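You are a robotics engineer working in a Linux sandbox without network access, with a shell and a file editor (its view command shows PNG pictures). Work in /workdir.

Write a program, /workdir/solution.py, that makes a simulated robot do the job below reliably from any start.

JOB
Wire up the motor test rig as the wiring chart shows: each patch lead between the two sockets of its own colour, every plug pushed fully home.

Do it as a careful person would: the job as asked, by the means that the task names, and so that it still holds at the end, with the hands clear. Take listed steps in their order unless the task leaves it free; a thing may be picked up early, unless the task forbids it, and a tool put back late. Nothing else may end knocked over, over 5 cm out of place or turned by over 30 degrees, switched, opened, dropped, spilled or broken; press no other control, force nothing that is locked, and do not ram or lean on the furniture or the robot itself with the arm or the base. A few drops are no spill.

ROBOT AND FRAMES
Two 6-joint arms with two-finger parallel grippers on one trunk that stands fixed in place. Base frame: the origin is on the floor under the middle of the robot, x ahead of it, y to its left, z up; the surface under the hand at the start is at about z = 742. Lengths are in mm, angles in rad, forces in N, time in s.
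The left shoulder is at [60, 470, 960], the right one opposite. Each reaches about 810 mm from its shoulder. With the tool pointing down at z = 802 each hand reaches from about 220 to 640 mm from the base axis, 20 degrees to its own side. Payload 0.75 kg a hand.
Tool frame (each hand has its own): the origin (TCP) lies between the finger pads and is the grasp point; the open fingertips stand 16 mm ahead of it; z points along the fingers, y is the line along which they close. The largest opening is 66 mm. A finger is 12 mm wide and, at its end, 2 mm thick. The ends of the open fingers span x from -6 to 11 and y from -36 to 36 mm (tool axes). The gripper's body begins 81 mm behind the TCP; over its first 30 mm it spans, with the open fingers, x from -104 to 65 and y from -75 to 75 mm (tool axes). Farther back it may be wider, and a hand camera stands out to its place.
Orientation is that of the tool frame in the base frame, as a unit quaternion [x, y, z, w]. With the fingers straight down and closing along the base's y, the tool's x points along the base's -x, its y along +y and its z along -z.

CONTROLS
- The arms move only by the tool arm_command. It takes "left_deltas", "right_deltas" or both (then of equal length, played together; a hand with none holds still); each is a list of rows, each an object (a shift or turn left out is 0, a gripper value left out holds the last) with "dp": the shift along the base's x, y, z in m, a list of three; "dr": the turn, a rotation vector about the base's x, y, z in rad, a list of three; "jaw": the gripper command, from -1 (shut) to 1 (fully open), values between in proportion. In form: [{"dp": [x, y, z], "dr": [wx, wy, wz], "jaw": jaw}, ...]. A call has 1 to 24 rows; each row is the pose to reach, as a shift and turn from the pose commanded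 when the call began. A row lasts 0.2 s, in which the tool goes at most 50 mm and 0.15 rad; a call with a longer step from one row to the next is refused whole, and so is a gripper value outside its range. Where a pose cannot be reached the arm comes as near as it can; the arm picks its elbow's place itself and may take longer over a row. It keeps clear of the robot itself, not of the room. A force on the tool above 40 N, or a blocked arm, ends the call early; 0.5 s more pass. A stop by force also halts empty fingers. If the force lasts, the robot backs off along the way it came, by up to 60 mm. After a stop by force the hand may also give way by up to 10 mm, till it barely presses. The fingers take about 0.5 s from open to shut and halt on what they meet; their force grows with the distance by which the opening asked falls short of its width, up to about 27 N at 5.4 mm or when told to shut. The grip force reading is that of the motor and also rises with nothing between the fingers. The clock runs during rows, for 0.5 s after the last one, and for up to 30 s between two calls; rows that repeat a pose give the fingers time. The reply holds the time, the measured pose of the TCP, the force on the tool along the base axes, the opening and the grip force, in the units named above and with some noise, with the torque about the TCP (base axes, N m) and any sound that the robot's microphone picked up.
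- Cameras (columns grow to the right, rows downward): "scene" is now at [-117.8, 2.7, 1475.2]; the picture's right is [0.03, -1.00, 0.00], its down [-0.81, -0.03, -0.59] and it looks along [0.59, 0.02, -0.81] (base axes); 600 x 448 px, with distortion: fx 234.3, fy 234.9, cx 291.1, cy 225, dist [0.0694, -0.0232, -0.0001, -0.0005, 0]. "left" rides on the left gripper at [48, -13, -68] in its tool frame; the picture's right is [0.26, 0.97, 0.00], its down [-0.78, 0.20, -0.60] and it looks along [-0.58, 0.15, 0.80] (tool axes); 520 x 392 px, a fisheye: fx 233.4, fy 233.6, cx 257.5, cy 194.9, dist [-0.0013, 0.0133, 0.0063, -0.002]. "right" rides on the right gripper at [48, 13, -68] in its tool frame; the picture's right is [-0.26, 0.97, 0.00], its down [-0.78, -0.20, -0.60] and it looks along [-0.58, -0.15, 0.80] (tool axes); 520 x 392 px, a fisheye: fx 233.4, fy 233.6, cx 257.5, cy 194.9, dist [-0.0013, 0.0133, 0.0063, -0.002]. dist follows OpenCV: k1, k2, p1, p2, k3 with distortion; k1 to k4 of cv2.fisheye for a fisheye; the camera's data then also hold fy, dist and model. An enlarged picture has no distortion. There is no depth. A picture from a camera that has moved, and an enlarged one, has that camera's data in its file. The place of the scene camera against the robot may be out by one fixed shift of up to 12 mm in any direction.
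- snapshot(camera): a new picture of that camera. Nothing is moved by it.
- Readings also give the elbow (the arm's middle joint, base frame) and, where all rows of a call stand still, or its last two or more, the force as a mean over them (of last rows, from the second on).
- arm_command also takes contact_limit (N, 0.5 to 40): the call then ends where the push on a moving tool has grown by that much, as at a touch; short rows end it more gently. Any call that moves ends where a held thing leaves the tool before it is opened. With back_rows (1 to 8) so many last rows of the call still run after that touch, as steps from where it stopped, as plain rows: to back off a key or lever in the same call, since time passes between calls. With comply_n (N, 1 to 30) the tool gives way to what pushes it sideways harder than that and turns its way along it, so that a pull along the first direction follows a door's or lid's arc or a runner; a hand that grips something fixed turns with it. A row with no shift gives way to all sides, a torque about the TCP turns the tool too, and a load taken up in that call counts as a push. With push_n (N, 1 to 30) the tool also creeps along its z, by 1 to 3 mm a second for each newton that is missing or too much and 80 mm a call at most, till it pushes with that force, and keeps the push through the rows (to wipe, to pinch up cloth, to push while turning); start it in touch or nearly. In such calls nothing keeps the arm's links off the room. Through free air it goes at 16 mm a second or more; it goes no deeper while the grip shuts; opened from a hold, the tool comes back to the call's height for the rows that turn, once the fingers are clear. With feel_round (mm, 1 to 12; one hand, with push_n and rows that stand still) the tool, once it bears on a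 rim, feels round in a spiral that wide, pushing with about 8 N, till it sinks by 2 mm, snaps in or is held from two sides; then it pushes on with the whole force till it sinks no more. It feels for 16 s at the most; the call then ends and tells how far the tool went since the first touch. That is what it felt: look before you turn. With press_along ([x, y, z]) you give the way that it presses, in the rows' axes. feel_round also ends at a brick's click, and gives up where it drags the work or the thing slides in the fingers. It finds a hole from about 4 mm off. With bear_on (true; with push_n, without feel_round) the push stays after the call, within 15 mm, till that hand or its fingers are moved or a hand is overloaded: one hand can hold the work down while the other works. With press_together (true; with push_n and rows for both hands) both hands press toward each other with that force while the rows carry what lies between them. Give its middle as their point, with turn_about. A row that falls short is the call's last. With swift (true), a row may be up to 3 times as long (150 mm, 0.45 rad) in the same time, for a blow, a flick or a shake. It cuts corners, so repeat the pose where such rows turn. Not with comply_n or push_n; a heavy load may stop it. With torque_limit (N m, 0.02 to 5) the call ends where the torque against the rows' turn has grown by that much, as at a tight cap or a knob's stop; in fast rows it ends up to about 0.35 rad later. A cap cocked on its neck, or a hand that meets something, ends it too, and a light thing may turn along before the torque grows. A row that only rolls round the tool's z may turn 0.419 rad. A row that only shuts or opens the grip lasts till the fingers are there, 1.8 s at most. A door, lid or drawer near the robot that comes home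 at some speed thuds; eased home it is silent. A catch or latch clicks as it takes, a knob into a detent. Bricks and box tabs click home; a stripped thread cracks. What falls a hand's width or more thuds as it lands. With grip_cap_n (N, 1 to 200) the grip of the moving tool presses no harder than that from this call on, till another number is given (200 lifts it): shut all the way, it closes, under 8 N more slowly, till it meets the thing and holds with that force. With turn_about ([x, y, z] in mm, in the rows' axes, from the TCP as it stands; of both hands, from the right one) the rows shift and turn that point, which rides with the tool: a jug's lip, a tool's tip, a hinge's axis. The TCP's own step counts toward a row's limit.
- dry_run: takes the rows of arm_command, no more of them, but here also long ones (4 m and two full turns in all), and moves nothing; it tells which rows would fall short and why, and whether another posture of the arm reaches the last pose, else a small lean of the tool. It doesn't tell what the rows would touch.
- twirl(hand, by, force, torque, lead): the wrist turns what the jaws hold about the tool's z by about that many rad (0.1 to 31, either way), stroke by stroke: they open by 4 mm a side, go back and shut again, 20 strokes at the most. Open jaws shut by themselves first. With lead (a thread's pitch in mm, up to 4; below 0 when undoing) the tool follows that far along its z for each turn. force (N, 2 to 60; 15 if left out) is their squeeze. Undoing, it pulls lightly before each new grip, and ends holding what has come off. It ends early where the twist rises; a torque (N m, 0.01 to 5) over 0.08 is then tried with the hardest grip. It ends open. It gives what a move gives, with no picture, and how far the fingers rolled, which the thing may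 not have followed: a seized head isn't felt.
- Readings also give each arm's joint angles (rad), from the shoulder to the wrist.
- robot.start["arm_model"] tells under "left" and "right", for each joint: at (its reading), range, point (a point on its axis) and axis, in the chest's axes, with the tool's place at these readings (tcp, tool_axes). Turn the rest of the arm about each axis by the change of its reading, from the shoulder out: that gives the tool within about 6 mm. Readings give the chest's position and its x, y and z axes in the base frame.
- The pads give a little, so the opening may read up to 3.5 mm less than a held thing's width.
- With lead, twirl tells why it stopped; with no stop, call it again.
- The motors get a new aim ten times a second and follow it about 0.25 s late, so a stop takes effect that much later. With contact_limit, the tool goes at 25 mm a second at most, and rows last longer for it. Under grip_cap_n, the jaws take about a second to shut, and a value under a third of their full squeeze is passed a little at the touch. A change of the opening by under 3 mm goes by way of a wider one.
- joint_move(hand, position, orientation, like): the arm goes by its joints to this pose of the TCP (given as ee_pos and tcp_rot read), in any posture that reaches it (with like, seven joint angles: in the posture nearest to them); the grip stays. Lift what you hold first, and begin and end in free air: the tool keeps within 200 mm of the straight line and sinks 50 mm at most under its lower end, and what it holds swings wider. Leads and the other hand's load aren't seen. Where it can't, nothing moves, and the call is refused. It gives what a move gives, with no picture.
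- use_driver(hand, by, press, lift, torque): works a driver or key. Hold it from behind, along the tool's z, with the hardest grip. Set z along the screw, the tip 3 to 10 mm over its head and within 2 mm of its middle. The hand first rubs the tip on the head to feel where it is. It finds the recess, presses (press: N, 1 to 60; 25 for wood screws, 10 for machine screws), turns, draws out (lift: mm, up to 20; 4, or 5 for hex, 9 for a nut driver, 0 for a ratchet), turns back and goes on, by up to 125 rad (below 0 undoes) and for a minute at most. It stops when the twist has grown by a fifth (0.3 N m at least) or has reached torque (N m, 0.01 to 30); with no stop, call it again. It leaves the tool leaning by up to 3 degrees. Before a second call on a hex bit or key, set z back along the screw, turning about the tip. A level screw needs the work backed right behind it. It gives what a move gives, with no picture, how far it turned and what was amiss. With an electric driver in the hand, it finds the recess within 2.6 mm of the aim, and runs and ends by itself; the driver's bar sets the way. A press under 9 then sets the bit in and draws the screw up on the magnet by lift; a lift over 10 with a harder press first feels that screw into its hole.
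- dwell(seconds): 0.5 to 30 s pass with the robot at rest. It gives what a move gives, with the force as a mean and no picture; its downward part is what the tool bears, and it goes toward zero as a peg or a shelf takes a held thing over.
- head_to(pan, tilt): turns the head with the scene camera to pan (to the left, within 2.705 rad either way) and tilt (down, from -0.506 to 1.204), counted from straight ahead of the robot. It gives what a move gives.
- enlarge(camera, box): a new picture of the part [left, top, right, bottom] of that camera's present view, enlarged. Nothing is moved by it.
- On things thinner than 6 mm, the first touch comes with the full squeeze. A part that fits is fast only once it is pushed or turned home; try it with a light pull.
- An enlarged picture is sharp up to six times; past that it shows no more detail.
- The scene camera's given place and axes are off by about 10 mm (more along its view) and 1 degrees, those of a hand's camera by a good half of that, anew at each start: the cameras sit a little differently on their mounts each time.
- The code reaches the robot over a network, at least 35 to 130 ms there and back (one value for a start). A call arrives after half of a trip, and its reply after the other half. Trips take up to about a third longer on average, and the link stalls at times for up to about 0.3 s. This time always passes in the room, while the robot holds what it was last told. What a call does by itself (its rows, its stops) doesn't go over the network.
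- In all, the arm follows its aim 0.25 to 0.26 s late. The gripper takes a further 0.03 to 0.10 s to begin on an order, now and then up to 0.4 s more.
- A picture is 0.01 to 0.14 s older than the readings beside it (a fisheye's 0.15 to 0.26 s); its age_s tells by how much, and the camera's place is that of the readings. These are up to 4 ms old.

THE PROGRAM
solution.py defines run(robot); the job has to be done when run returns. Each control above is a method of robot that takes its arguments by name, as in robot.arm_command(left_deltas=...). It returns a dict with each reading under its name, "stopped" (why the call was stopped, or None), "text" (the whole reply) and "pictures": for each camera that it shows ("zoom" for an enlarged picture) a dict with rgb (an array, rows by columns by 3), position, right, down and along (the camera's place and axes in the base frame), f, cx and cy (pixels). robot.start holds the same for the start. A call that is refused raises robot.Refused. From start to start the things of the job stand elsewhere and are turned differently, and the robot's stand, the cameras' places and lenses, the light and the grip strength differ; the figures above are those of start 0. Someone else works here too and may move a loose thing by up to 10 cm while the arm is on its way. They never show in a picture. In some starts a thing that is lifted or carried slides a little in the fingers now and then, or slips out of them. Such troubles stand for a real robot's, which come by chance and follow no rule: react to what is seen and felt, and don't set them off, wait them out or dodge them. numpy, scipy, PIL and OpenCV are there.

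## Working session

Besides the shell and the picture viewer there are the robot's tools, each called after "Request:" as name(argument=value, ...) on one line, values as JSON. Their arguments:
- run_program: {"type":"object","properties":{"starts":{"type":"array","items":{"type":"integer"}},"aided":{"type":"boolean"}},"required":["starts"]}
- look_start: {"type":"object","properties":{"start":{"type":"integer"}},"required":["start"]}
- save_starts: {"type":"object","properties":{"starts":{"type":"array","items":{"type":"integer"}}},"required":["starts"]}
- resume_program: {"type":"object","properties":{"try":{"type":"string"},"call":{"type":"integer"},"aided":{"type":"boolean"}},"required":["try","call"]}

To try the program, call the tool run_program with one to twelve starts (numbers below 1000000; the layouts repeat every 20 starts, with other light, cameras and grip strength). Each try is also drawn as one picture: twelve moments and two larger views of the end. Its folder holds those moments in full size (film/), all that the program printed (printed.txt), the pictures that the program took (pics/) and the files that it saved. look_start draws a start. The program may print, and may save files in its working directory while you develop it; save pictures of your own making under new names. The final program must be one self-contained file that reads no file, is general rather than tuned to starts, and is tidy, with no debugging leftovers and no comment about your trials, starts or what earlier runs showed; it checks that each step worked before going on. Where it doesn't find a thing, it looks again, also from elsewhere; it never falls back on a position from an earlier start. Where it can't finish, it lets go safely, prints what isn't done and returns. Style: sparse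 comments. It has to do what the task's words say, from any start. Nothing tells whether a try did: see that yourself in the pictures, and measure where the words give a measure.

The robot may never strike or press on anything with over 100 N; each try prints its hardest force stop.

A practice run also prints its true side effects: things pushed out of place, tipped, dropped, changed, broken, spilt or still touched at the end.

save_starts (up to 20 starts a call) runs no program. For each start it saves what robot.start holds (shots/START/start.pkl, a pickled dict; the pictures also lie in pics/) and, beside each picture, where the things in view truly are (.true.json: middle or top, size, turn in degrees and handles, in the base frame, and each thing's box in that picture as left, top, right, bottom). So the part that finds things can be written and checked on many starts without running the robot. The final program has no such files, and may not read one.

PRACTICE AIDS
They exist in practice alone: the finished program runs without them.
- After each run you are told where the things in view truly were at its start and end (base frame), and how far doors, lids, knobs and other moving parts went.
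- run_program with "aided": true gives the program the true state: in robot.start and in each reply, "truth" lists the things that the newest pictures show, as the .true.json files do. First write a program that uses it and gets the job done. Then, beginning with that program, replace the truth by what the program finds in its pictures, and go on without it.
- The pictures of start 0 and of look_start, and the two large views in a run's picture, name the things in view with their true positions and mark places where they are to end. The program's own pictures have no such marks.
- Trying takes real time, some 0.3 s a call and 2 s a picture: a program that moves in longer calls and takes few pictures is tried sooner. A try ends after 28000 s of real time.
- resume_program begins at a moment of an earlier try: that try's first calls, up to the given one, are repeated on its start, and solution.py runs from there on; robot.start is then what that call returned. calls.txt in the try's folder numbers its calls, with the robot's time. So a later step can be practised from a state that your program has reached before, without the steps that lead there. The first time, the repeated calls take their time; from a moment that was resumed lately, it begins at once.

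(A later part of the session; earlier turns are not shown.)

```bash
cd /workdir && ls && ls dev && cat build.py && wc -l dev/p*.py
```

```text
build.py
dev
pics
runs
sheet.py
shots
solution.py
start0
view
__pycache__
a1.py
a2.py
a3.py
a4.py
a5.py
a6.py
a7.py
a8.py
b1.pkl
b1.py
b2.pkl
b2.py
b3.py
c1.py
c2.py
c3.py
c4.py
c5.py
c6.py
c7.py
c8.py
cal.pkl
cam.py
ex.py
kin.py
p1_geo.py
p2_arm.py
p3_plug.py
p4_hand.py
p5_job.py
pnp.pkl
rd.py
scenes.pkl
sheet.py
v1.py
vis.py
import sys,glob
final='final' in sys.argv
out=''
for f in sorted(glob.glob('/workdir/dev/p[0-9]_*.py')):
    s=open(f).read()
    if '#--\n' in s: s=s.split('#--\n',1)[1]
    out+=s
if final: out=''.join(l for l in out.splitlines(True) if not l.rstrip().endswith('#dbg'))
open('/workdir/solution.py','w').write(out)
compile(out,'solution.py','exec'); print(len(out.splitlines()),'lines')
  247 dev/p1_geo.py
  147 dev/p2_arm.py
  143 dev/p3_plug.py
  115 dev/p4_hand.py
  327 dev/p5_job.py
  979 total
```

```bash
cd /workdir && cat dev/p1_geo.py dev/p2_arm.py
```

```text
from itertools import combinations

import cv2
import numpy as np
from scipy.optimize import least_squares
from scipy.spatial.transform import Rotation as Rot

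# Lengths in mm. The world frame is the base frame, tied to the rig as the scene camera sees it.
TABLE = 742.0
SOCKET_Z = TABLE + 42.0
DISC_R = 9.0
SOCKETS = [('red', 0), ('black', 30), ('green', 85), ('yellow', 115), ('white', 145), ('red', 200), ('black', 230),
           ('yellow', 260), ('green', 290), ('white', 320), ('blue', 365), ('brown', 395), ('orange', 425),
           ('purple', 455), ('blue', 510), ('orange', 540), ('brown', 570), ('purple', 600)]
ALONG = np.array([s[1] for s in SOCKETS], float)

# A plug's frame lies in the middle of its barrel, with x toward the pin.
BARREL_R, BARREL_END, PIN_END, TAIL_END = 5.6, 14.4, 30.4, -25.6
TAIL_R = (4.2, 2.8)
LYING_Z = TABLE + BARREL_R
TILT = np.radians(30)

# Log colour against the mat: red - green, blue - green, lightness.
TONES = dict(red=(1.3, 0.02, -0.45), green=(-0.62, -0.38, -0.4), yellow=(0.34, -1.08, 0.0), orange=(0.72, -0.62, -0.15),
             blue=(-0.32, 0.73, -0.34), purple=(0.58, 0.82, -0.2), brown=(0.48, -0.17, -0.7), black=(0.14, 0.1, -0.8),
             white=(0.17, 0.11, 0.4))
COLOURS = list(TONES)
X, Y, Z = np.eye(3)
import pickle, time, os  #dbg
np.set_printoptions(precision=2, suppress=True, linewidth=220)  #dbg
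DBG = dict(file=None, log=None, t=0)  #dbg
def note(kind, **data):  #dbg
    if 'reply' in data: DBG['t'] = data['reply']['clock']; data['reply'] = {k: v for k, v in data['reply'].items() if k != 'pictures'}  #dbg
    data = {k: dict(v.__dict__, isview=1) if isinstance(v, View) else [dict(w.__dict__, isview=1) for w in v] if k == 'views' else v for k, v in data.items()}  #dbg
    if DBG['file']: pickle.dump((kind, DBG['t'], data), DBG['file']); DBG['file'].flush()  #dbg
def log(*a):  #dbg
    print('%6.1f' % DBG['t'], *a, file=DBG['log'], flush=True)  #dbg


def rot(v):
    return cv2.Rodrigues(np.array(v, float))[0]


def rotvec(R):
    return Rot.from_matrix(R).as_rotvec()


def frame(R=np.eye(3), p=(0, 0, 0)):
    T = np.eye(4)
    T[:3, :3], T[:3, 3] = R, p
    return T


def inverse(T):
    return frame(T[:3, :3].T, -T[:3, :3].T @ T[:3, 3])


def apply(T, P):
    return np.asarray(P) @ T[:3, :3].T + T[:3, 3]


def unit(v):
    return v / (np.linalg.norm(v, axis=-1, keepdims=True) + 1e-12)


def nudge(T, x):
    return frame(rot(x[3:6]) @ T[:3, :3], T[:3, 3] + x[:3])


def sigmoid(x):
    return 1 / (1 + np.exp(-np.clip(x, -30, 30)))


def grid(origin, a, us, b, vs):
    return origin + np.asarray(us)[:, None, None] * a + np.asarray(vs)[None, :, None] * b


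def peak(m):
    i, j = np.unravel_index(np.argmax(m), m.shape)
    if not (0 < i < m.shape[0] - 1 and 0 < j < m.shape[1] - 1):
        return None

    def off(a, b, c):
        return 0.5 * (a - c) / min(a - 2 * b + c, -1e-9)
    return i + off(*m[i - 1:i + 2, j]), j + off(*m[i, j - 1:j + 2]), m[i, j]


class View:
    """A picture with the pose of its camera: `told` as given, `T` as corrected."""

    def __init__(self, pic):
        self.rgb = pic['rgb']
        self.f = np.array([pic['f'], pic.get('fy', pic['f'])])
        self.c = np.array([pic['cx'], pic['cy']])
        self.dist, self.fisheye = pic.get('dist'), pic.get('model') == 'fisheye'
        axes = Rot.from_matrix(np.array([pic['right'], pic['down'], pic['along']]).T).as_matrix()
        self.T = self.told = frame(axes, pic['position'])

    def local(self, P):
        return (P - self.T[:3, 3]) @ self.T[:3, :3]

    def pixels(self, c):
        d = self.dist
        if self.fisheye:
            r = np.hypot(c[..., 0], c[..., 1]) + 1e-9
            t = np.arctan2(r, c[..., 2])
            k = t * np.polyval([*d[::-1], 1], t * t) / r
        else:
            k = 1 / np.maximum(c[..., 2], 1e-3)
            if d is not None:
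                r2 = np.minimum((c[..., 0] ** 2 + c[..., 1] ** 2) * k * k, 3)
                k = k * (1 + d[0] * r2 + d[1] * r2 * r2)
        return c[..., :2] * k[..., None] * self.f + self.c

    def project(self, P):
        return self.pixels(self.local(P))

    def at(self, uv):
        uv = uv.astype(np.float32)
        h, w = self.rgb.shape[:2]
        ok = (uv[..., 0] >= 0) & (uv[..., 1] >= 0) & (uv[..., 0] <= w - 1) & (uv[..., 1] <= h - 1)
        return cv2.remap(self.rgb, uv, None, cv2.INTER_LINEAR, borderMode=cv2.BORDER_REPLICATE).astype(np.float32), ok

    def sample(self, P):
        return self.at(self.project(P))


def mosaic(views, P):
    im, seen = np.zeros(P.shape, np.float32), np.zeros(P.shape[:2], bool)
    for v in views:
        a, ok = v.sample(P)
        im[ok] = a[ok]
        seen |= ok
    return im, seen


def mat_colour(rgb):
    c = rgb.reshape(-1, 3)[::7].astype(np.float32) + 1
    a, b = c[:, 0] / c[:, 1], c[:, 2] / c[:, 1]
    c = c[(a > 0.68) & (a < 0.93) & (b > 0.72) & (b < 0.99) & (c[:, 1] > 70) & (c[:, 1] < 250)]
    if len(c) < 50:
        return np.array([135, 160, 138], np.float32)
    return np.median(c[c[:, 1] >= np.percentile(c[:, 1], 30)], 0)


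def tone(rgb, mat):
    v = np.log(rgb / mat + 0.1) - np.float32(np.log(1.1))
    return np.stack([v[..., 0] - v[..., 1], v[..., 2] - v[..., 1], v.mean(-1)], -1)


def unlikeness(t, centre, colour):
    """Squared distance of tones from a shade of a lead's colour, in standard deviations."""
    a, b, light = map(float, centre)
    m = float(np.hypot(a, b))
    along = (t[..., 0] * a + t[..., 1] * b) / m - m
    across = (t[..., 1] * a - t[..., 0] * b) / m
    dl = t[..., 2] - light
    if colour in ('black', 'white'):
        dl = np.maximum(dl if colour == 'black' else -dl, 0)
        return (along / 0.07) ** 2 + (across / 0.06) ** 2 + (dl / (0.3 if colour == 'black' else 0.15)) ** 2
    return (along / (0.02 + 0.2 * m)) ** 2 + (across / (0.05 + 0.06 * m)) ** 2 + (dl / 0.4) ** 2


def memberships(rgb, mat, colours=COLOURS):
    """How far each pixel belongs to each of these colours and not to the mat or another lead."""
    t, like = tone(rgb, mat), {}
    for c, (a, b, light) in TONES.items():
        lit = 1.1 * np.exp(light + np.array([a, 0, b]) - (a + b) / 3) + 0.02
        shades = [TONES[c], tone(np.minimum(lit * mat, 255), mat)][:1 if c == 'black' else 2]
        like[c] = np.exp(-0.5 * np.minimum(np.min([unlikeness(t, s, c) for s in shades], 0), 60))
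    dl = np.maximum(np.maximum(-0.7 - t[..., 2], t[..., 2] - 0.2), 0)
    bare = np.exp(-0.5 * np.minimum((t[..., 0] ** 2 + t[..., 1] ** 2) / 0.045 ** 2 + (dl / 0.15) ** 2, 60))
    total = sum(like.values()) + 2 * bare + 0.01
    return {c: like[c] / total for c in colours}


def disc_fit(im, step):
    """At each place of a face-on picture: the share of its variance that a socket explains, and the disc's colour."""
    n = int(12 / step)
    v, u = np.mgrid[-n:n + 1, -n:n + 1] * step
    r = np.hypot(u, v)
    use = r <= 12
    shapes = [np.ones_like(r), v] + [sigmoid((a - r) / 0.3) for a in (DISC_R, 2.2, 3.0)]
    Q = np.linalg.qr(np.stack([s[use] for s in shapes], 1))[0]

    def corr(img, w):
        k = np.zeros(r.shape, np.float32)
        k[use] = w
        return cv2.filter2D(img, -1, k)[n:-n, n:-n]
    im = im - 128
    parts = [(corr(im, q) ** 2).sum(-1) for q in Q.T]
    total = corr((im * im).sum(-1), 1) - parts[0] - parts[1]
    ring = (r[use] > 4) & (r[use] < 7.5)
    return sum(parts[2:]) / (np.maximum(total, 0) + 40 * use.sum()), corr(im, ring / ring.sum()) + 128, n


def match_row(views, x, y, half, least, tolerance):
    """Finds the row of sockets near the plane at x. Returns {socket: place on that plane}."""
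    step = 0.75
    P = grid(np.array([x, y, SOCKET_Z]), -Z, np.arange(-110, 110, step), -Y, np.arange(-half, half, step))
    im, ok = mosaic(views, P)
    score, colour, n = disc_fit(im, step)
    hit = (score == cv2.dilate(score, np.ones((21, 21)))) & (score > 0.35) & ok[n:-n, n:-n]
    order = np.argsort(-score[hit])[:40]
    C, t = P[n:-n, n:-n][hit][order], tone(colour[hit][order], mat_colour(views[0].rgb))
    hue = np.array([np.hypot(*(t[:, :2] - TONES[c][:2]).T) / (0.2 + 0.35 * np.hypot(*TONES[c][:2])) for c, _ in SOCKETS])
    pairs = np.argwhere(hue < 1)
    best, found = 0, {}
    for i, a in pairs:
        for j, b in pairs[pairs[:, 0] > i]:
            along = (C[b] - C[a]) / (ALONG[j] - ALONG[i])
            if 0.7 < -along[1] < 1.4 and abs(along[2]) < 0.2:
                d = np.linalg.norm((C[a] + np.outer(ALONG - ALONG[i], along))[:, None] - C, axis=2) + 99 * (hue > 1)
                good = np.flatnonzero(d.min(1) < tolerance)
                worth = (2 - d.min(1)[good] / tolerance).sum()
                if worth > best and len(good) >= least:
                    best, found = worth, {k: C[d[k].argmin()] for k in good}
    return found


def find_socket(view, centre, reach, least=0.6):
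    """Where an empty socket shows within `reach` of its expected place, or None."""
    step = 0.5
    g = np.arange(-int((reach + 12) / step), int((reach + 12) / step) + 1) * step
    im, ok = view.sample(grid(centre, -Z, g, -Y, g))
    score, _, n = disc_fit(im, step)
    p = peak(score) if ok[n // 2:-n // 2, n // 2:-n // 2].all() else None
    if p is None or p[2] < least:
        return None
    return centre - Z * (g[n] + p[0] * step) - Y * (g[n] + p[1] * step)


def find_rig(views):
    """The sockets' places, and the scene camera's pose corrected to agree with them."""
    v = views[0]
    eye = v.T[:3, 3]
    hits = match_row(views, 535.0, 0, 620, 12, 3)
    if not hits:
        return None
    K, P = list(hits), np.array(list(hits.values()))
    level = eye + (P - eye) * ((SOCKET_Z - eye[2]) / (P[:, 2] - eye[2]))[:, None]
    S = np.array([level[:, 0].mean(), (level[:, 1] + ALONG[K]).mean(), SOCKET_Z]) - np.outer(ALONG, Y)
    rays = unit(v.local(P))

    def cost(x):
        return np.r_[(unit(apply(inverse(nudge(v.told, x)), S[K])) - rays).ravel() / 3e-4, x[:3] / 10, x[3:] / 0.015]
    return S, nudge(v.told, least_squares(cost, np.zeros(6), x_scale=[1, 1, 1, .001, .001, .001]).x)
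from p1_geo import *
#--


def finger(gap, side):
    """Corners of a finger's last 30 mm in the tool frame; the first is the tip nearest to the camera."""
    return np.array([[x * half, side * (gap / 2 + y * thick), z]
                     for z, half, thick in ((16, 6, 0.8), (-14, 10, 19)) for x in (1, -1) for y in (0, 1)])


def depth_in(uv, corners):
    """How many pixels each point lies inside the hull of the corners."""
    hull = cv2.convexHull(corners.astype(np.float32))[:, 0]
    edge = unit(np.roll(hull, -1, 0) - hull)
    normal = np.stack([-edge[:, 1], edge[:, 0]], 1)
    return (uv @ normal.T - (hull * normal).sum(1)).min(-1)


def find_fingertip(view, tool, gap, side, reach):
    """The ray to a fingertip in the axes of an enlarged picture, or None."""
    corners = view.project(apply(tool, finger(gap, side)))
    n, m = int(view.f[0] * 0.07), int(view.f[0] * reach / 90)
    centre = np.round(corners[0])

    def window(k):
        return grid(centre, np.array([0, 1]), np.arange(-k, k + 1), np.array([1, 0]), np.arange(-k, k + 1))
    shape = sigmoid(-depth_in(window(n), corners) / 0.6).astype(np.float32)
    grey = view.at(window(n + m))[0].max(-1)
    p = peak(cv2.matchTemplate(np.minimum(grey, 0.8 * mat_colour(view.rgb)[1]), shape, cv2.TM_CCOEFF_NORMED))
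    if p is None or p[2] < 0.85:
        return None
    return unit(np.r_[(corners[0] + [p[1] - m, p[0] - m] - view.c) / view.f, 1])


def turns(axes, points, angles):
    """The transforms of turns about lines, for arrays of them."""
    R = Rot.from_rotvec((axes * angles[..., None]).reshape(-1, 3)).as_matrix().reshape(*angles.shape, 3, 3)
    T = np.zeros((*angles.shape, 4, 4))
    T[..., :3, :3], T[..., 3, 3] = R, 1
    T[..., :3, 3] = points - (R @ points[..., None])[..., 0]
    return T


class Geometry:
    """An arm's kinematics, and a model of how its true pose departs from its readings, learnt from its camera."""
    JOINTS = [0, 1, 3, 4, 5, 6]
    # Base shift, joint offsets, joint give under load, joint gains, camera shift and turn.
    SPREAD = np.r_[15, 15, 3, [0.035] * 6, [0.012] * 6, [0.004] * 6, [5] * 3, [0.009] * 3]

    def __init__(self, start, hand):
        model, chest = start['arm_model'][hand], np.array(start['chest position'])
        self.q0 = np.array(model['at'])[self.JOINTS]
        self.limits = np.array(model['range'])[self.JOINTS]
        self.points = np.array(model['point'])[self.JOINTS] + chest
        self.axes = unit(np.array(model['axis'])[self.JOINTS])
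        self.tool0 = frame(Rot.from_matrix(np.array(model['tool_axes']).T).as_matrix(), np.array(model['tcp']) + chest)
        self.mount = inverse(read_pose(start, hand)) @ View(start['pictures'][hand]).told
        self.x = np.zeros(len(self.SPREAD))
        self.postures, self.sights, self.tips = [], [], []

    def chain(self, q):
        T, axes, points = np.eye(4), [], []
        for a, p, step in zip(self.axes, self.points, turns(self.axes, self.points, q - self.q0)):
            axes.append(T[:3, :3] @ a)
            points.append(apply(T, p))
            T = T @ step
        return T @ self.tool0, np.array(axes), np.array(points)

    def jacobian(self, q):
        T, axes, points = self.chain(q)
        return T, np.c_[np.cross(axes, T[:3, 3] - points), axes].T

    def solve(self, goal, q, rounds=12):
        weight = np.array([1, 1, 1, 200, 200, 200])
        for _ in range(rounds):
            T, J = self.jacobian(q)
            J, e = J * weight[:, None], difference(goal, T) * weight
            step = np.linalg.solve(J.T @ J + 25 * np.eye(6), J.T @ e)
            q = q + step * min(1, 0.5 / (np.abs(step).max() + 1e-9))
            if np.abs(e).max() < 0.02:
                break
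        return q

    def posture(self, q):
        T, axes, points = self.chain(q)
        load = np.array([(points[4] + T[:3, 3]) / 2] * 3 + [T[:3, 3]] * 3)
        return axes, points, np.cross(axes, load - points)[:, 2] / 300, q - self.q0

    @staticmethod
    def departure(x, axes, points, lever, q):
        steps = turns(axes, points, x[3:9] + x[9:15] * lever + x[15:21] * q)
        T = frame(p=x[:3])
        for i in range(6):
            T = T @ steps[..., i, :, :]
        return T

    def true(self, read, q):
        return self.departure(self.x, *self.posture(q)) @ read

    def to_read(self, goal, q):
        read = goal
        for _ in range(3):
            q = self.solve(read, q)
            read = inverse(self.departure(self.x, *self.posture(q))) @ goal
        return read

    def place(self, view, q):
        """Corrects a hand picture's pose, and notes the true pose of the tool in it."""
        view.q, view.read = q, view.told @ inverse(self.mount)
        view.tool = self.true(view.read, q)
        view.T = view.tool @ nudge(self.mount, self.x[21:])
        return view

    def saw(self, view, found, known):
        """Notes that things at the `known` places show where the view would put `found`."""
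        self.postures.append((*self.posture(view.q), view.read))
        for a, b in zip(found, known):
            ray = view.local(a)
            self.sights.append((len(self.postures) - 1, unit(ray), b, (0.15 + np.linalg.norm(ray) / 1000) / np.linalg.norm(ray)))

    def learn(self):
        tip_rays, tip_places = np.reshape(self.tips, (-1, 2, 3)).transpose(1, 0, 2)
        if self.sights:
            *posture, read = map(np.array, zip(*self.postures))
            index, rays, places, noise = map(np.array, zip(*self.sights))

        def cost(y):
            x = y * self.SPREAD
            mount = nudge(self.mount, x[21:])
            e = (unit(apply(inverse(mount), tip_places)) - tip_rays) / 0.001
            if self.sights:
                T = (self.departure(x, *posture) @ read @ mount)[index]
                seen = unit(((places - T[:, :3, 3])[:, None] @ T[:, :3, :3])[:, 0])
                e = np.r_[(seen - rays) / noise[:, None], e]
            size = (e * e).sum(1, keepdims=True) / 4 + 1e-9
            return np.r_[(e * np.sqrt(2 * (np.sqrt(1 + size) - 1) / size)).ravel(), y]
        fit = least_squares(cost, self.x / self.SPREAD, xtol=1e-4, ftol=1e-4, max_nfev=30)
        self.x = fit.x * self.SPREAD
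        self.fit = fit  #dbg


def read_pose(reply, hand):
    return frame(Rot.from_quat(reply[hand + '_tcp_rot']).as_matrix(), reply[hand + '_ee_pos'])


def difference(a, b):
    return np.r_[a[:3, 3] - b[:3, 3], rotvec(a[:3, :3] @ b[:3, :3].T)]
```

```bash
cd /workdir && cat dev/p3_plug.py dev/p4_hand.py
```

```text
from p2_arm import *
#--

# Points of a plug seen from above: along, across, whether they show its colour, weight.
PATTERN = np.array([(a, b, 1, 1) for a in (-11.5, -6, 0, 6, 11.5) for b in (-3.5, 0, 3.5)]
                   + [(a, b, 1, 1) for a in (-17, -23) for b in (-1.3, 1.3)] + [(-29, 0, 1, 2)]
                   + [(a, b, 0, 1.5) for a in (17.5, 22) for b in (-3, 0, 3)]
                   + [(a, b, 0, 0.5) for a in (-10, 0, 10) for b in (-8, 8)]
                   + [(a, b, 0, 0.5) for a in (-19, -25) for b in (-6.5, 6.5)], float)


def lying(x, y, yaw):
    return frame(rot(Z * yaw), (x, y, LYING_Z))


def heading(T):
    return np.arctan2(T[1, 0], T[0, 0])


class TopView:
    """The table as seen from above at the height of lying plugs, a pixel to a millimetre."""

    def __init__(self, views, low, high, mat=None):
        self.low = np.array(low, float)
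        self.P = grid(np.r_[self.low, LYING_Z], X, np.arange(high[0] - low[0]), Y, np.arange(high[1] - low[1]))
        self.rgb, self.seen = mosaic(views, self.P)
        self.mat = mat_colour(self.rgb[self.seen]) if mat is None else mat
        self.member = {c: m * self.seen for c, m in memberships(self.rgb, self.mat).items()}

    def read(self, im, xy):
        uv = (xy - self.low)[..., ::-1].astype(np.float32)
        return cv2.remap(im, uv.reshape(-1, uv.shape[-2], 2), None, cv2.INTER_LINEAR).reshape(xy.shape[:-1])

    def plugs(self, colour, allowed=True, least=0.55):
        """Plugs of a colour as (score, pose), the best first."""
        member = cv2.morphologyEx(self.member[colour], cv2.MORPH_CLOSE, np.ones((3, 3)))
        bulk = cv2.dilate((cv2.blur(member, (35, 35)) > 0.75).astype(np.uint8), np.ones((41, 41)))
        core = cv2.blur(member, (7, 7)) * allowed * (bulk == 0)
        spots = (core > 0.55) & (core >= cv2.dilate(core, np.ones((5, 5))) - 0.12)
        spots[::2, ::2] = spots[1::2, 1::2] = False
        places = self.P[spots][np.argsort(-core[spots])[:400], :2]
        if not len(places):
            return []
        yaws = np.arange(0, 2 * np.pi, np.pi / 24)
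        offsets = np.stack([PATTERN[:, :2] @ rot(Z * a)[:2, :2].T for a in yaws])
        sign = PATTERN[:, 3] * (2 * PATTERN[:, 2] - 1)
        score = self.read(member, places[:, None, None] + offsets) @ sign / sign[sign > 0].sum()
        found = []
        while score.max() > least and len(found) < 5:
            i, j = np.unravel_index(np.argmax(score), score.shape)
            pose = lying(*places[i], yaws[j])
            found.append((score[i, j], pose))
            d = np.abs((places - places[i]) @ pose[:2, :2])
            score[(d[:, 0] < 24) & (d[:, 1] < 8)] = 0
        return found


RIMS = [(BARREL_END, BARREL_R), (-BARREL_END, BARREL_R), (-BARREL_END, TAIL_R[0]), (TAIL_END, TAIL_R[1]),
        (TAIL_END, 1.8), (TAIL_END - 8, 1.8), (PIN_END, 2), (BARREL_END, 2)]


def outline(view, pose):
    """Points of a plug's coloured silhouette in its own frame, with their outward normals in the picture."""
    eye = apply(inverse(pose), view.T[:3, 3])
    angle = np.arctan2(eye[2], eye[1])
    round_ = angle + np.arange(0, 2 * np.pi, np.pi / 16)

    def points(s, r, a):
        return np.stack(np.broadcast_arrays(s, r * np.cos(a), r * np.sin(a)), -1)

    def shown(P):
        return view.project(apply(pose, P))
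    rims = [points(s, r, round_) for s, r in RIMS]
    hulls = [shown(np.r_[rims[i], rims[i + 1]]) for i in (0, 2, 4, 6)]
    P, along, part = [], [], []
    for i, count in ((0, 8), (2, 5)):
        s, r = np.linspace(RIMS[i], RIMS[i + 1], count + 2)[1:-1].T
        for side in (1, -1):
            P.append(points(s, r, angle + side * np.arccos(r / np.hypot(*eye[1:]))))
            along.append(np.tile(X, (count, 1)))
            part += [i // 2] * count
    for i in (0, 1, 3):
        P.append(rims[i])
        along.append(np.cross(X, unit(rims[i] * [0, 1, 1])))
        part += [i // 2] * len(round_)
    P, along, part = np.concatenate(P), np.concatenate(along), np.array(part)
    uv = shown(P)
    normal = unit(shown(P + 0.1 * along) - uv)[:, ::-1] * [1, -1]
    normal *= np.sign(((uv - np.array([h.mean(0) for h in hulls])[part]) * normal).sum(1))[:, None]
    scale = view.f[0] / np.linalg.norm(eye)
    depth = np.array([depth_in(uv + normal * 0.35 * scale, h) for h in hulls])
    keep = (depth.max(0) < 0) & (depth[part, np.arange(len(P))] < -0.25 * scale)
    return P[keep], normal[keep], scale


def fit_plug(view, colour, pose, spread, mat, fingers=(), reaches=(3.5, 2, 1.2, 0.8)):
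    """Fits a plug's silhouette. `spread` is the doubt of its pose in its own axes: three shifts, pitch and yaw.
    Returns the pose and the share of the visible outline that lies on an edge of its colour."""
    def moved(y):
        x = y * spread
        return pose @ frame(rot([0, x[3], x[4]]), x[:3])
    y, share = np.zeros(5), 0
    for reach in reaches:
        P, normal, scale = outline(view, moved(y))
        uv = view.project(apply(moved(y), P))
        clear = np.ones(len(P), bool)
        for corners, behind in fingers:
            if not behind or colour == 'black':
                clear &= depth_in(uv, view.project(corners)) < -0.6 * scale
        P, normal, uv = P[clear], normal[clear], uv[clear]
        if len(P) < 10:
            return pose, 0
        step = max(0.1 * scale, 0.5)
        w, n = max(int(0.4 * scale / step), 2), int(reach * scale / step) + 2
        t = np.arange(-n - w, n + w + 1) * step
        rgb, ok = view.at(uv[:, None] + t[:, None] * normal[:, None])
        member = memberships(rgb, mat, [colour])[colour]
        value = np.dstack([rgb / mat, member])
        sums = np.cumsum(np.pad(value, ((0, 0), (1, 0), (0, 0))), 1) / w
        inner, outer = sums[:, w:-w - 1] - sums[:, :-2 * w - 1], sums[:, 2 * w + 1:] - sums[:, w + 1:-w]
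        contrast = np.linalg.norm((inner - outer)[..., :3], axis=-1)
        edge = np.sqrt(contrast) * np.maximum(inner - outer, 0)[..., 3] * np.exp(-0.3 * (t[w:-w] / t[-w]) ** 2) * ok[:, w:-w]
        best = np.clip(edge.argmax(1), 1, 2 * n - 1)
        rows = np.arange(len(P))
        near = np.clip(best[:, None] + np.arange(-w // 2, w // 2 + 2), 0, 2 * n)
        weight = contrast[rows[:, None], near] ** 6 + 1e-12
        target = uv + normal * ((t[w:-w][near] * weight).sum(1) / weight.sum(1))[:, None]
        good = edge[rows, best] > 0.12
        if good.sum() < 8:
            return pose, 0
        noise = max(0.12 * scale, 0.4)

        def misfit(y):
            return ((view.project(apply(moved(y), P)) - target) * normal).sum(1)[good] / noise
        trust = np.ones(good.sum())
        for _ in range(5):
            e = misfit(y)
            J = np.stack([(misfit(y + 1e-3 * d) - e) / 1e-3 for d in np.eye(5)], 1)
            y = y - np.linalg.solve(0.25 * (J.T * trust) @ J + np.eye(5), 0.25 * (J.T * trust) @ e + y)
            trust = 1 / (1 + (misfit(y) / (1 + reach)) ** 2)
        share = (np.abs(misfit(y)) < 3).sum() / len(P)
        DBG["miss"] = (np.log1p(misfit(y) ** 2).sum() + 2.5 * (len(P) - good.sum())) / len(P)  #dbg
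    return moved(y), share
from p3_plug import *
#--


def attitude(yaw=0.0, tilt=TILT, roll=0.0):
    """Fingers down, leaning forward by `tilt` and sideways by `roll`."""
    return rot(Z * yaw) @ rot(X * roll) @ rot(-Y * tilt) @ np.diag([-1.0, 1, -1])


def enlarge(robot, camera, lens, pose, points, margin=0):
    lens.T = pose
    uv, size = lens.project(np.asarray(points, float)), np.array(lens.rgb.shape[1::-1])
    low, high = np.clip(uv.min(0) - margin, 0, size - 40), np.clip(uv.max(0) + margin, 40, size)
    box = [int(v) for v in (*low, *np.maximum(high, low + 40))]
    return View(robot.enlarge(camera=camera, box=box)['pictures']['zoom'])


class Arm(Geometry):
    """Moves a hand to true poses, making up for the sag and the friction of its joints."""
    PLAY = np.array([4, 11, 7, 1, 1.5, 1]) / 1000

    def __init__(self, robot, hand):
        super().__init__(robot.start, hand)
        self.robot, self.hand, self.side = robot, hand, 1 if hand == 'left' else -1
        self.lens = View(robot.start['pictures'][hand])
        self.slack = np.zeros(6)
        self.update(robot.start)

    def update(self, reply):
        self.read = read_pose(reply, self.hand)
        self.q = np.array(reply[self.hand + '_joint angles'])[self.JOINTS]
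        self.gap = reply[self.hand + '_finger_gap']
        self.force = np.array(reply.get(self.hand + '_mean force') or reply[self.hand + '_wrist_force'])
        self.reply = reply

    @property
    def pose(self):
        return self.true(self.read, self.q)

    def lead(self, q, slack):
        """How far the command has to lie from the pose that it is to hold."""
        T, axes, points = self.chain(q)
        elbow, wrist, tool = (np.cross(axes, c - points)[:, 2] / 1e6 for c in (points[2], points[4], T[:3, 3]))
        sag = np.array([0, 75 * elbow[1] - 46 * wrist[1] + 46 * tool[1], 46 * wrist[2] + 2 * tool[2], 55 * tool[3], 62 * tool[4], 0])
        return np.c_[np.cross(axes, T[:3, 3] - points), axes].T @ (sag + slack * self.PLAY)

    def move(self, *goals, gap=None, speed=1.0, rest=1, **options):
        """Goes through the goals on straight lines. Returns why the robot stopped early, if it did."""
        path, at, q = [], self.read, self.q
        for goal in goals:
            goal = self.to_read(goal, q)
            d = difference(goal, at)
            size = max(np.linalg.norm(d[:3]) / 34, np.linalg.norm(d[3:]) / 0.1) / speed
            steps = np.r_[0.5, np.ones(int(size)), 0.5, 0.2] if size > 1 else np.ones(2)
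            for share in np.cumsum(steps) / steps.sum():
                T = nudge(at, d * share)
                q = self.solve(T, q, 4)
                path.append((T, q))
            at = goal
        short = np.linalg.norm(at[:3, 3] - self.read[:3, 3]) < 45
        path += path[-1:] * rest
        last, q = nudge(self.read, self.lead(self.q, self.slack)), self.solve(self.read, self.q, 2)
        for first in range(0, len(path), 24):
            rows = []
            for T, q_next in path[first:first + 24]:
                self.slack = np.clip(self.slack + np.clip((q_next - q) / 6e-4, -1, 1), -1, 1)
                q, aim = q_next, nudge(T, self.lead(q_next, self.slack))
                d = difference(aim, last)
                rows.append(dict(dp=list(d[:3] / 1000), dr=list(d[3:])))
                if gap is not None:
                    rows[-1]['jaw'] = gap / 33 - 1
            self.update(self.robot.arm_command(**{self.hand + '_deltas': rows}, **options))
            last = aim
            note('move', hand=self.hand, goal=at, read=self.read, q=self.q, slack=self.slack, rows=rows, reply=self.reply)  #dbg
            if self.reply['stopped']:
                return self.reply['stopped']
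        if short:
            self.slack = np.clip(self.slack + (q - self.solve(self.read, self.q, 2)) / self.PLAY, -1, 1)
        return None

    def stretch(self, goal):
        """How far a true pose puts the wrist from the shoulder."""
        shoulder = self.points[1] + self.x[:3]
        return np.linalg.norm(apply(goal, apply(inverse(self.tool0), self.points[4])) - shoulder)

    def settle(self, goal, point, tolerance, tries=3):
        """Corrects until a point fixed in the tool is where the goal puts it, within a tolerance for each axis."""
        for _ in range(tries):
            miss = apply(goal, point) - apply(self.pose, point)
            log('  settle', miss, self.slack)  #dbg
            if (np.abs(miss) < tolerance).all():
                return True
            self.move(goal)
        return (np.abs(apply(goal, point) - apply(self.pose, point)) < 2 * np.asarray(tolerance)).all()

    def grip(self, gap):
        self.update(self.robot.arm_command(**{self.hand + '_deltas': [dict(jaw=gap / 33 - 1)]}))

    def snapshot(self):
        return self.place(View(self.robot.snapshot(camera=self.hand)['pictures'][self.hand]), self.q)

    def zoom(self, points, margin=0):
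        eye = self.pose @ nudge(self.mount, self.x[21:])
        return self.place(enlarge(self.robot, self.hand, self.lens, eye, points, margin), self.q)

    def fingers(self, view):
        """Each finger's corners, and whether it is the one on the far side from the camera."""
        return [(apply(view.tool, finger(self.gap, side)), side == self.side) for side in (1, -1)]

    def see_tips(self, view, reach):
        rays = [(find_fingertip(view, view.tool, self.gap, side, reach), finger(self.gap, side)[0]) for side in (1, -1)]
        if all(ray is not None for ray, _ in rays):
            self.tips += rays
            return True
        return False
```

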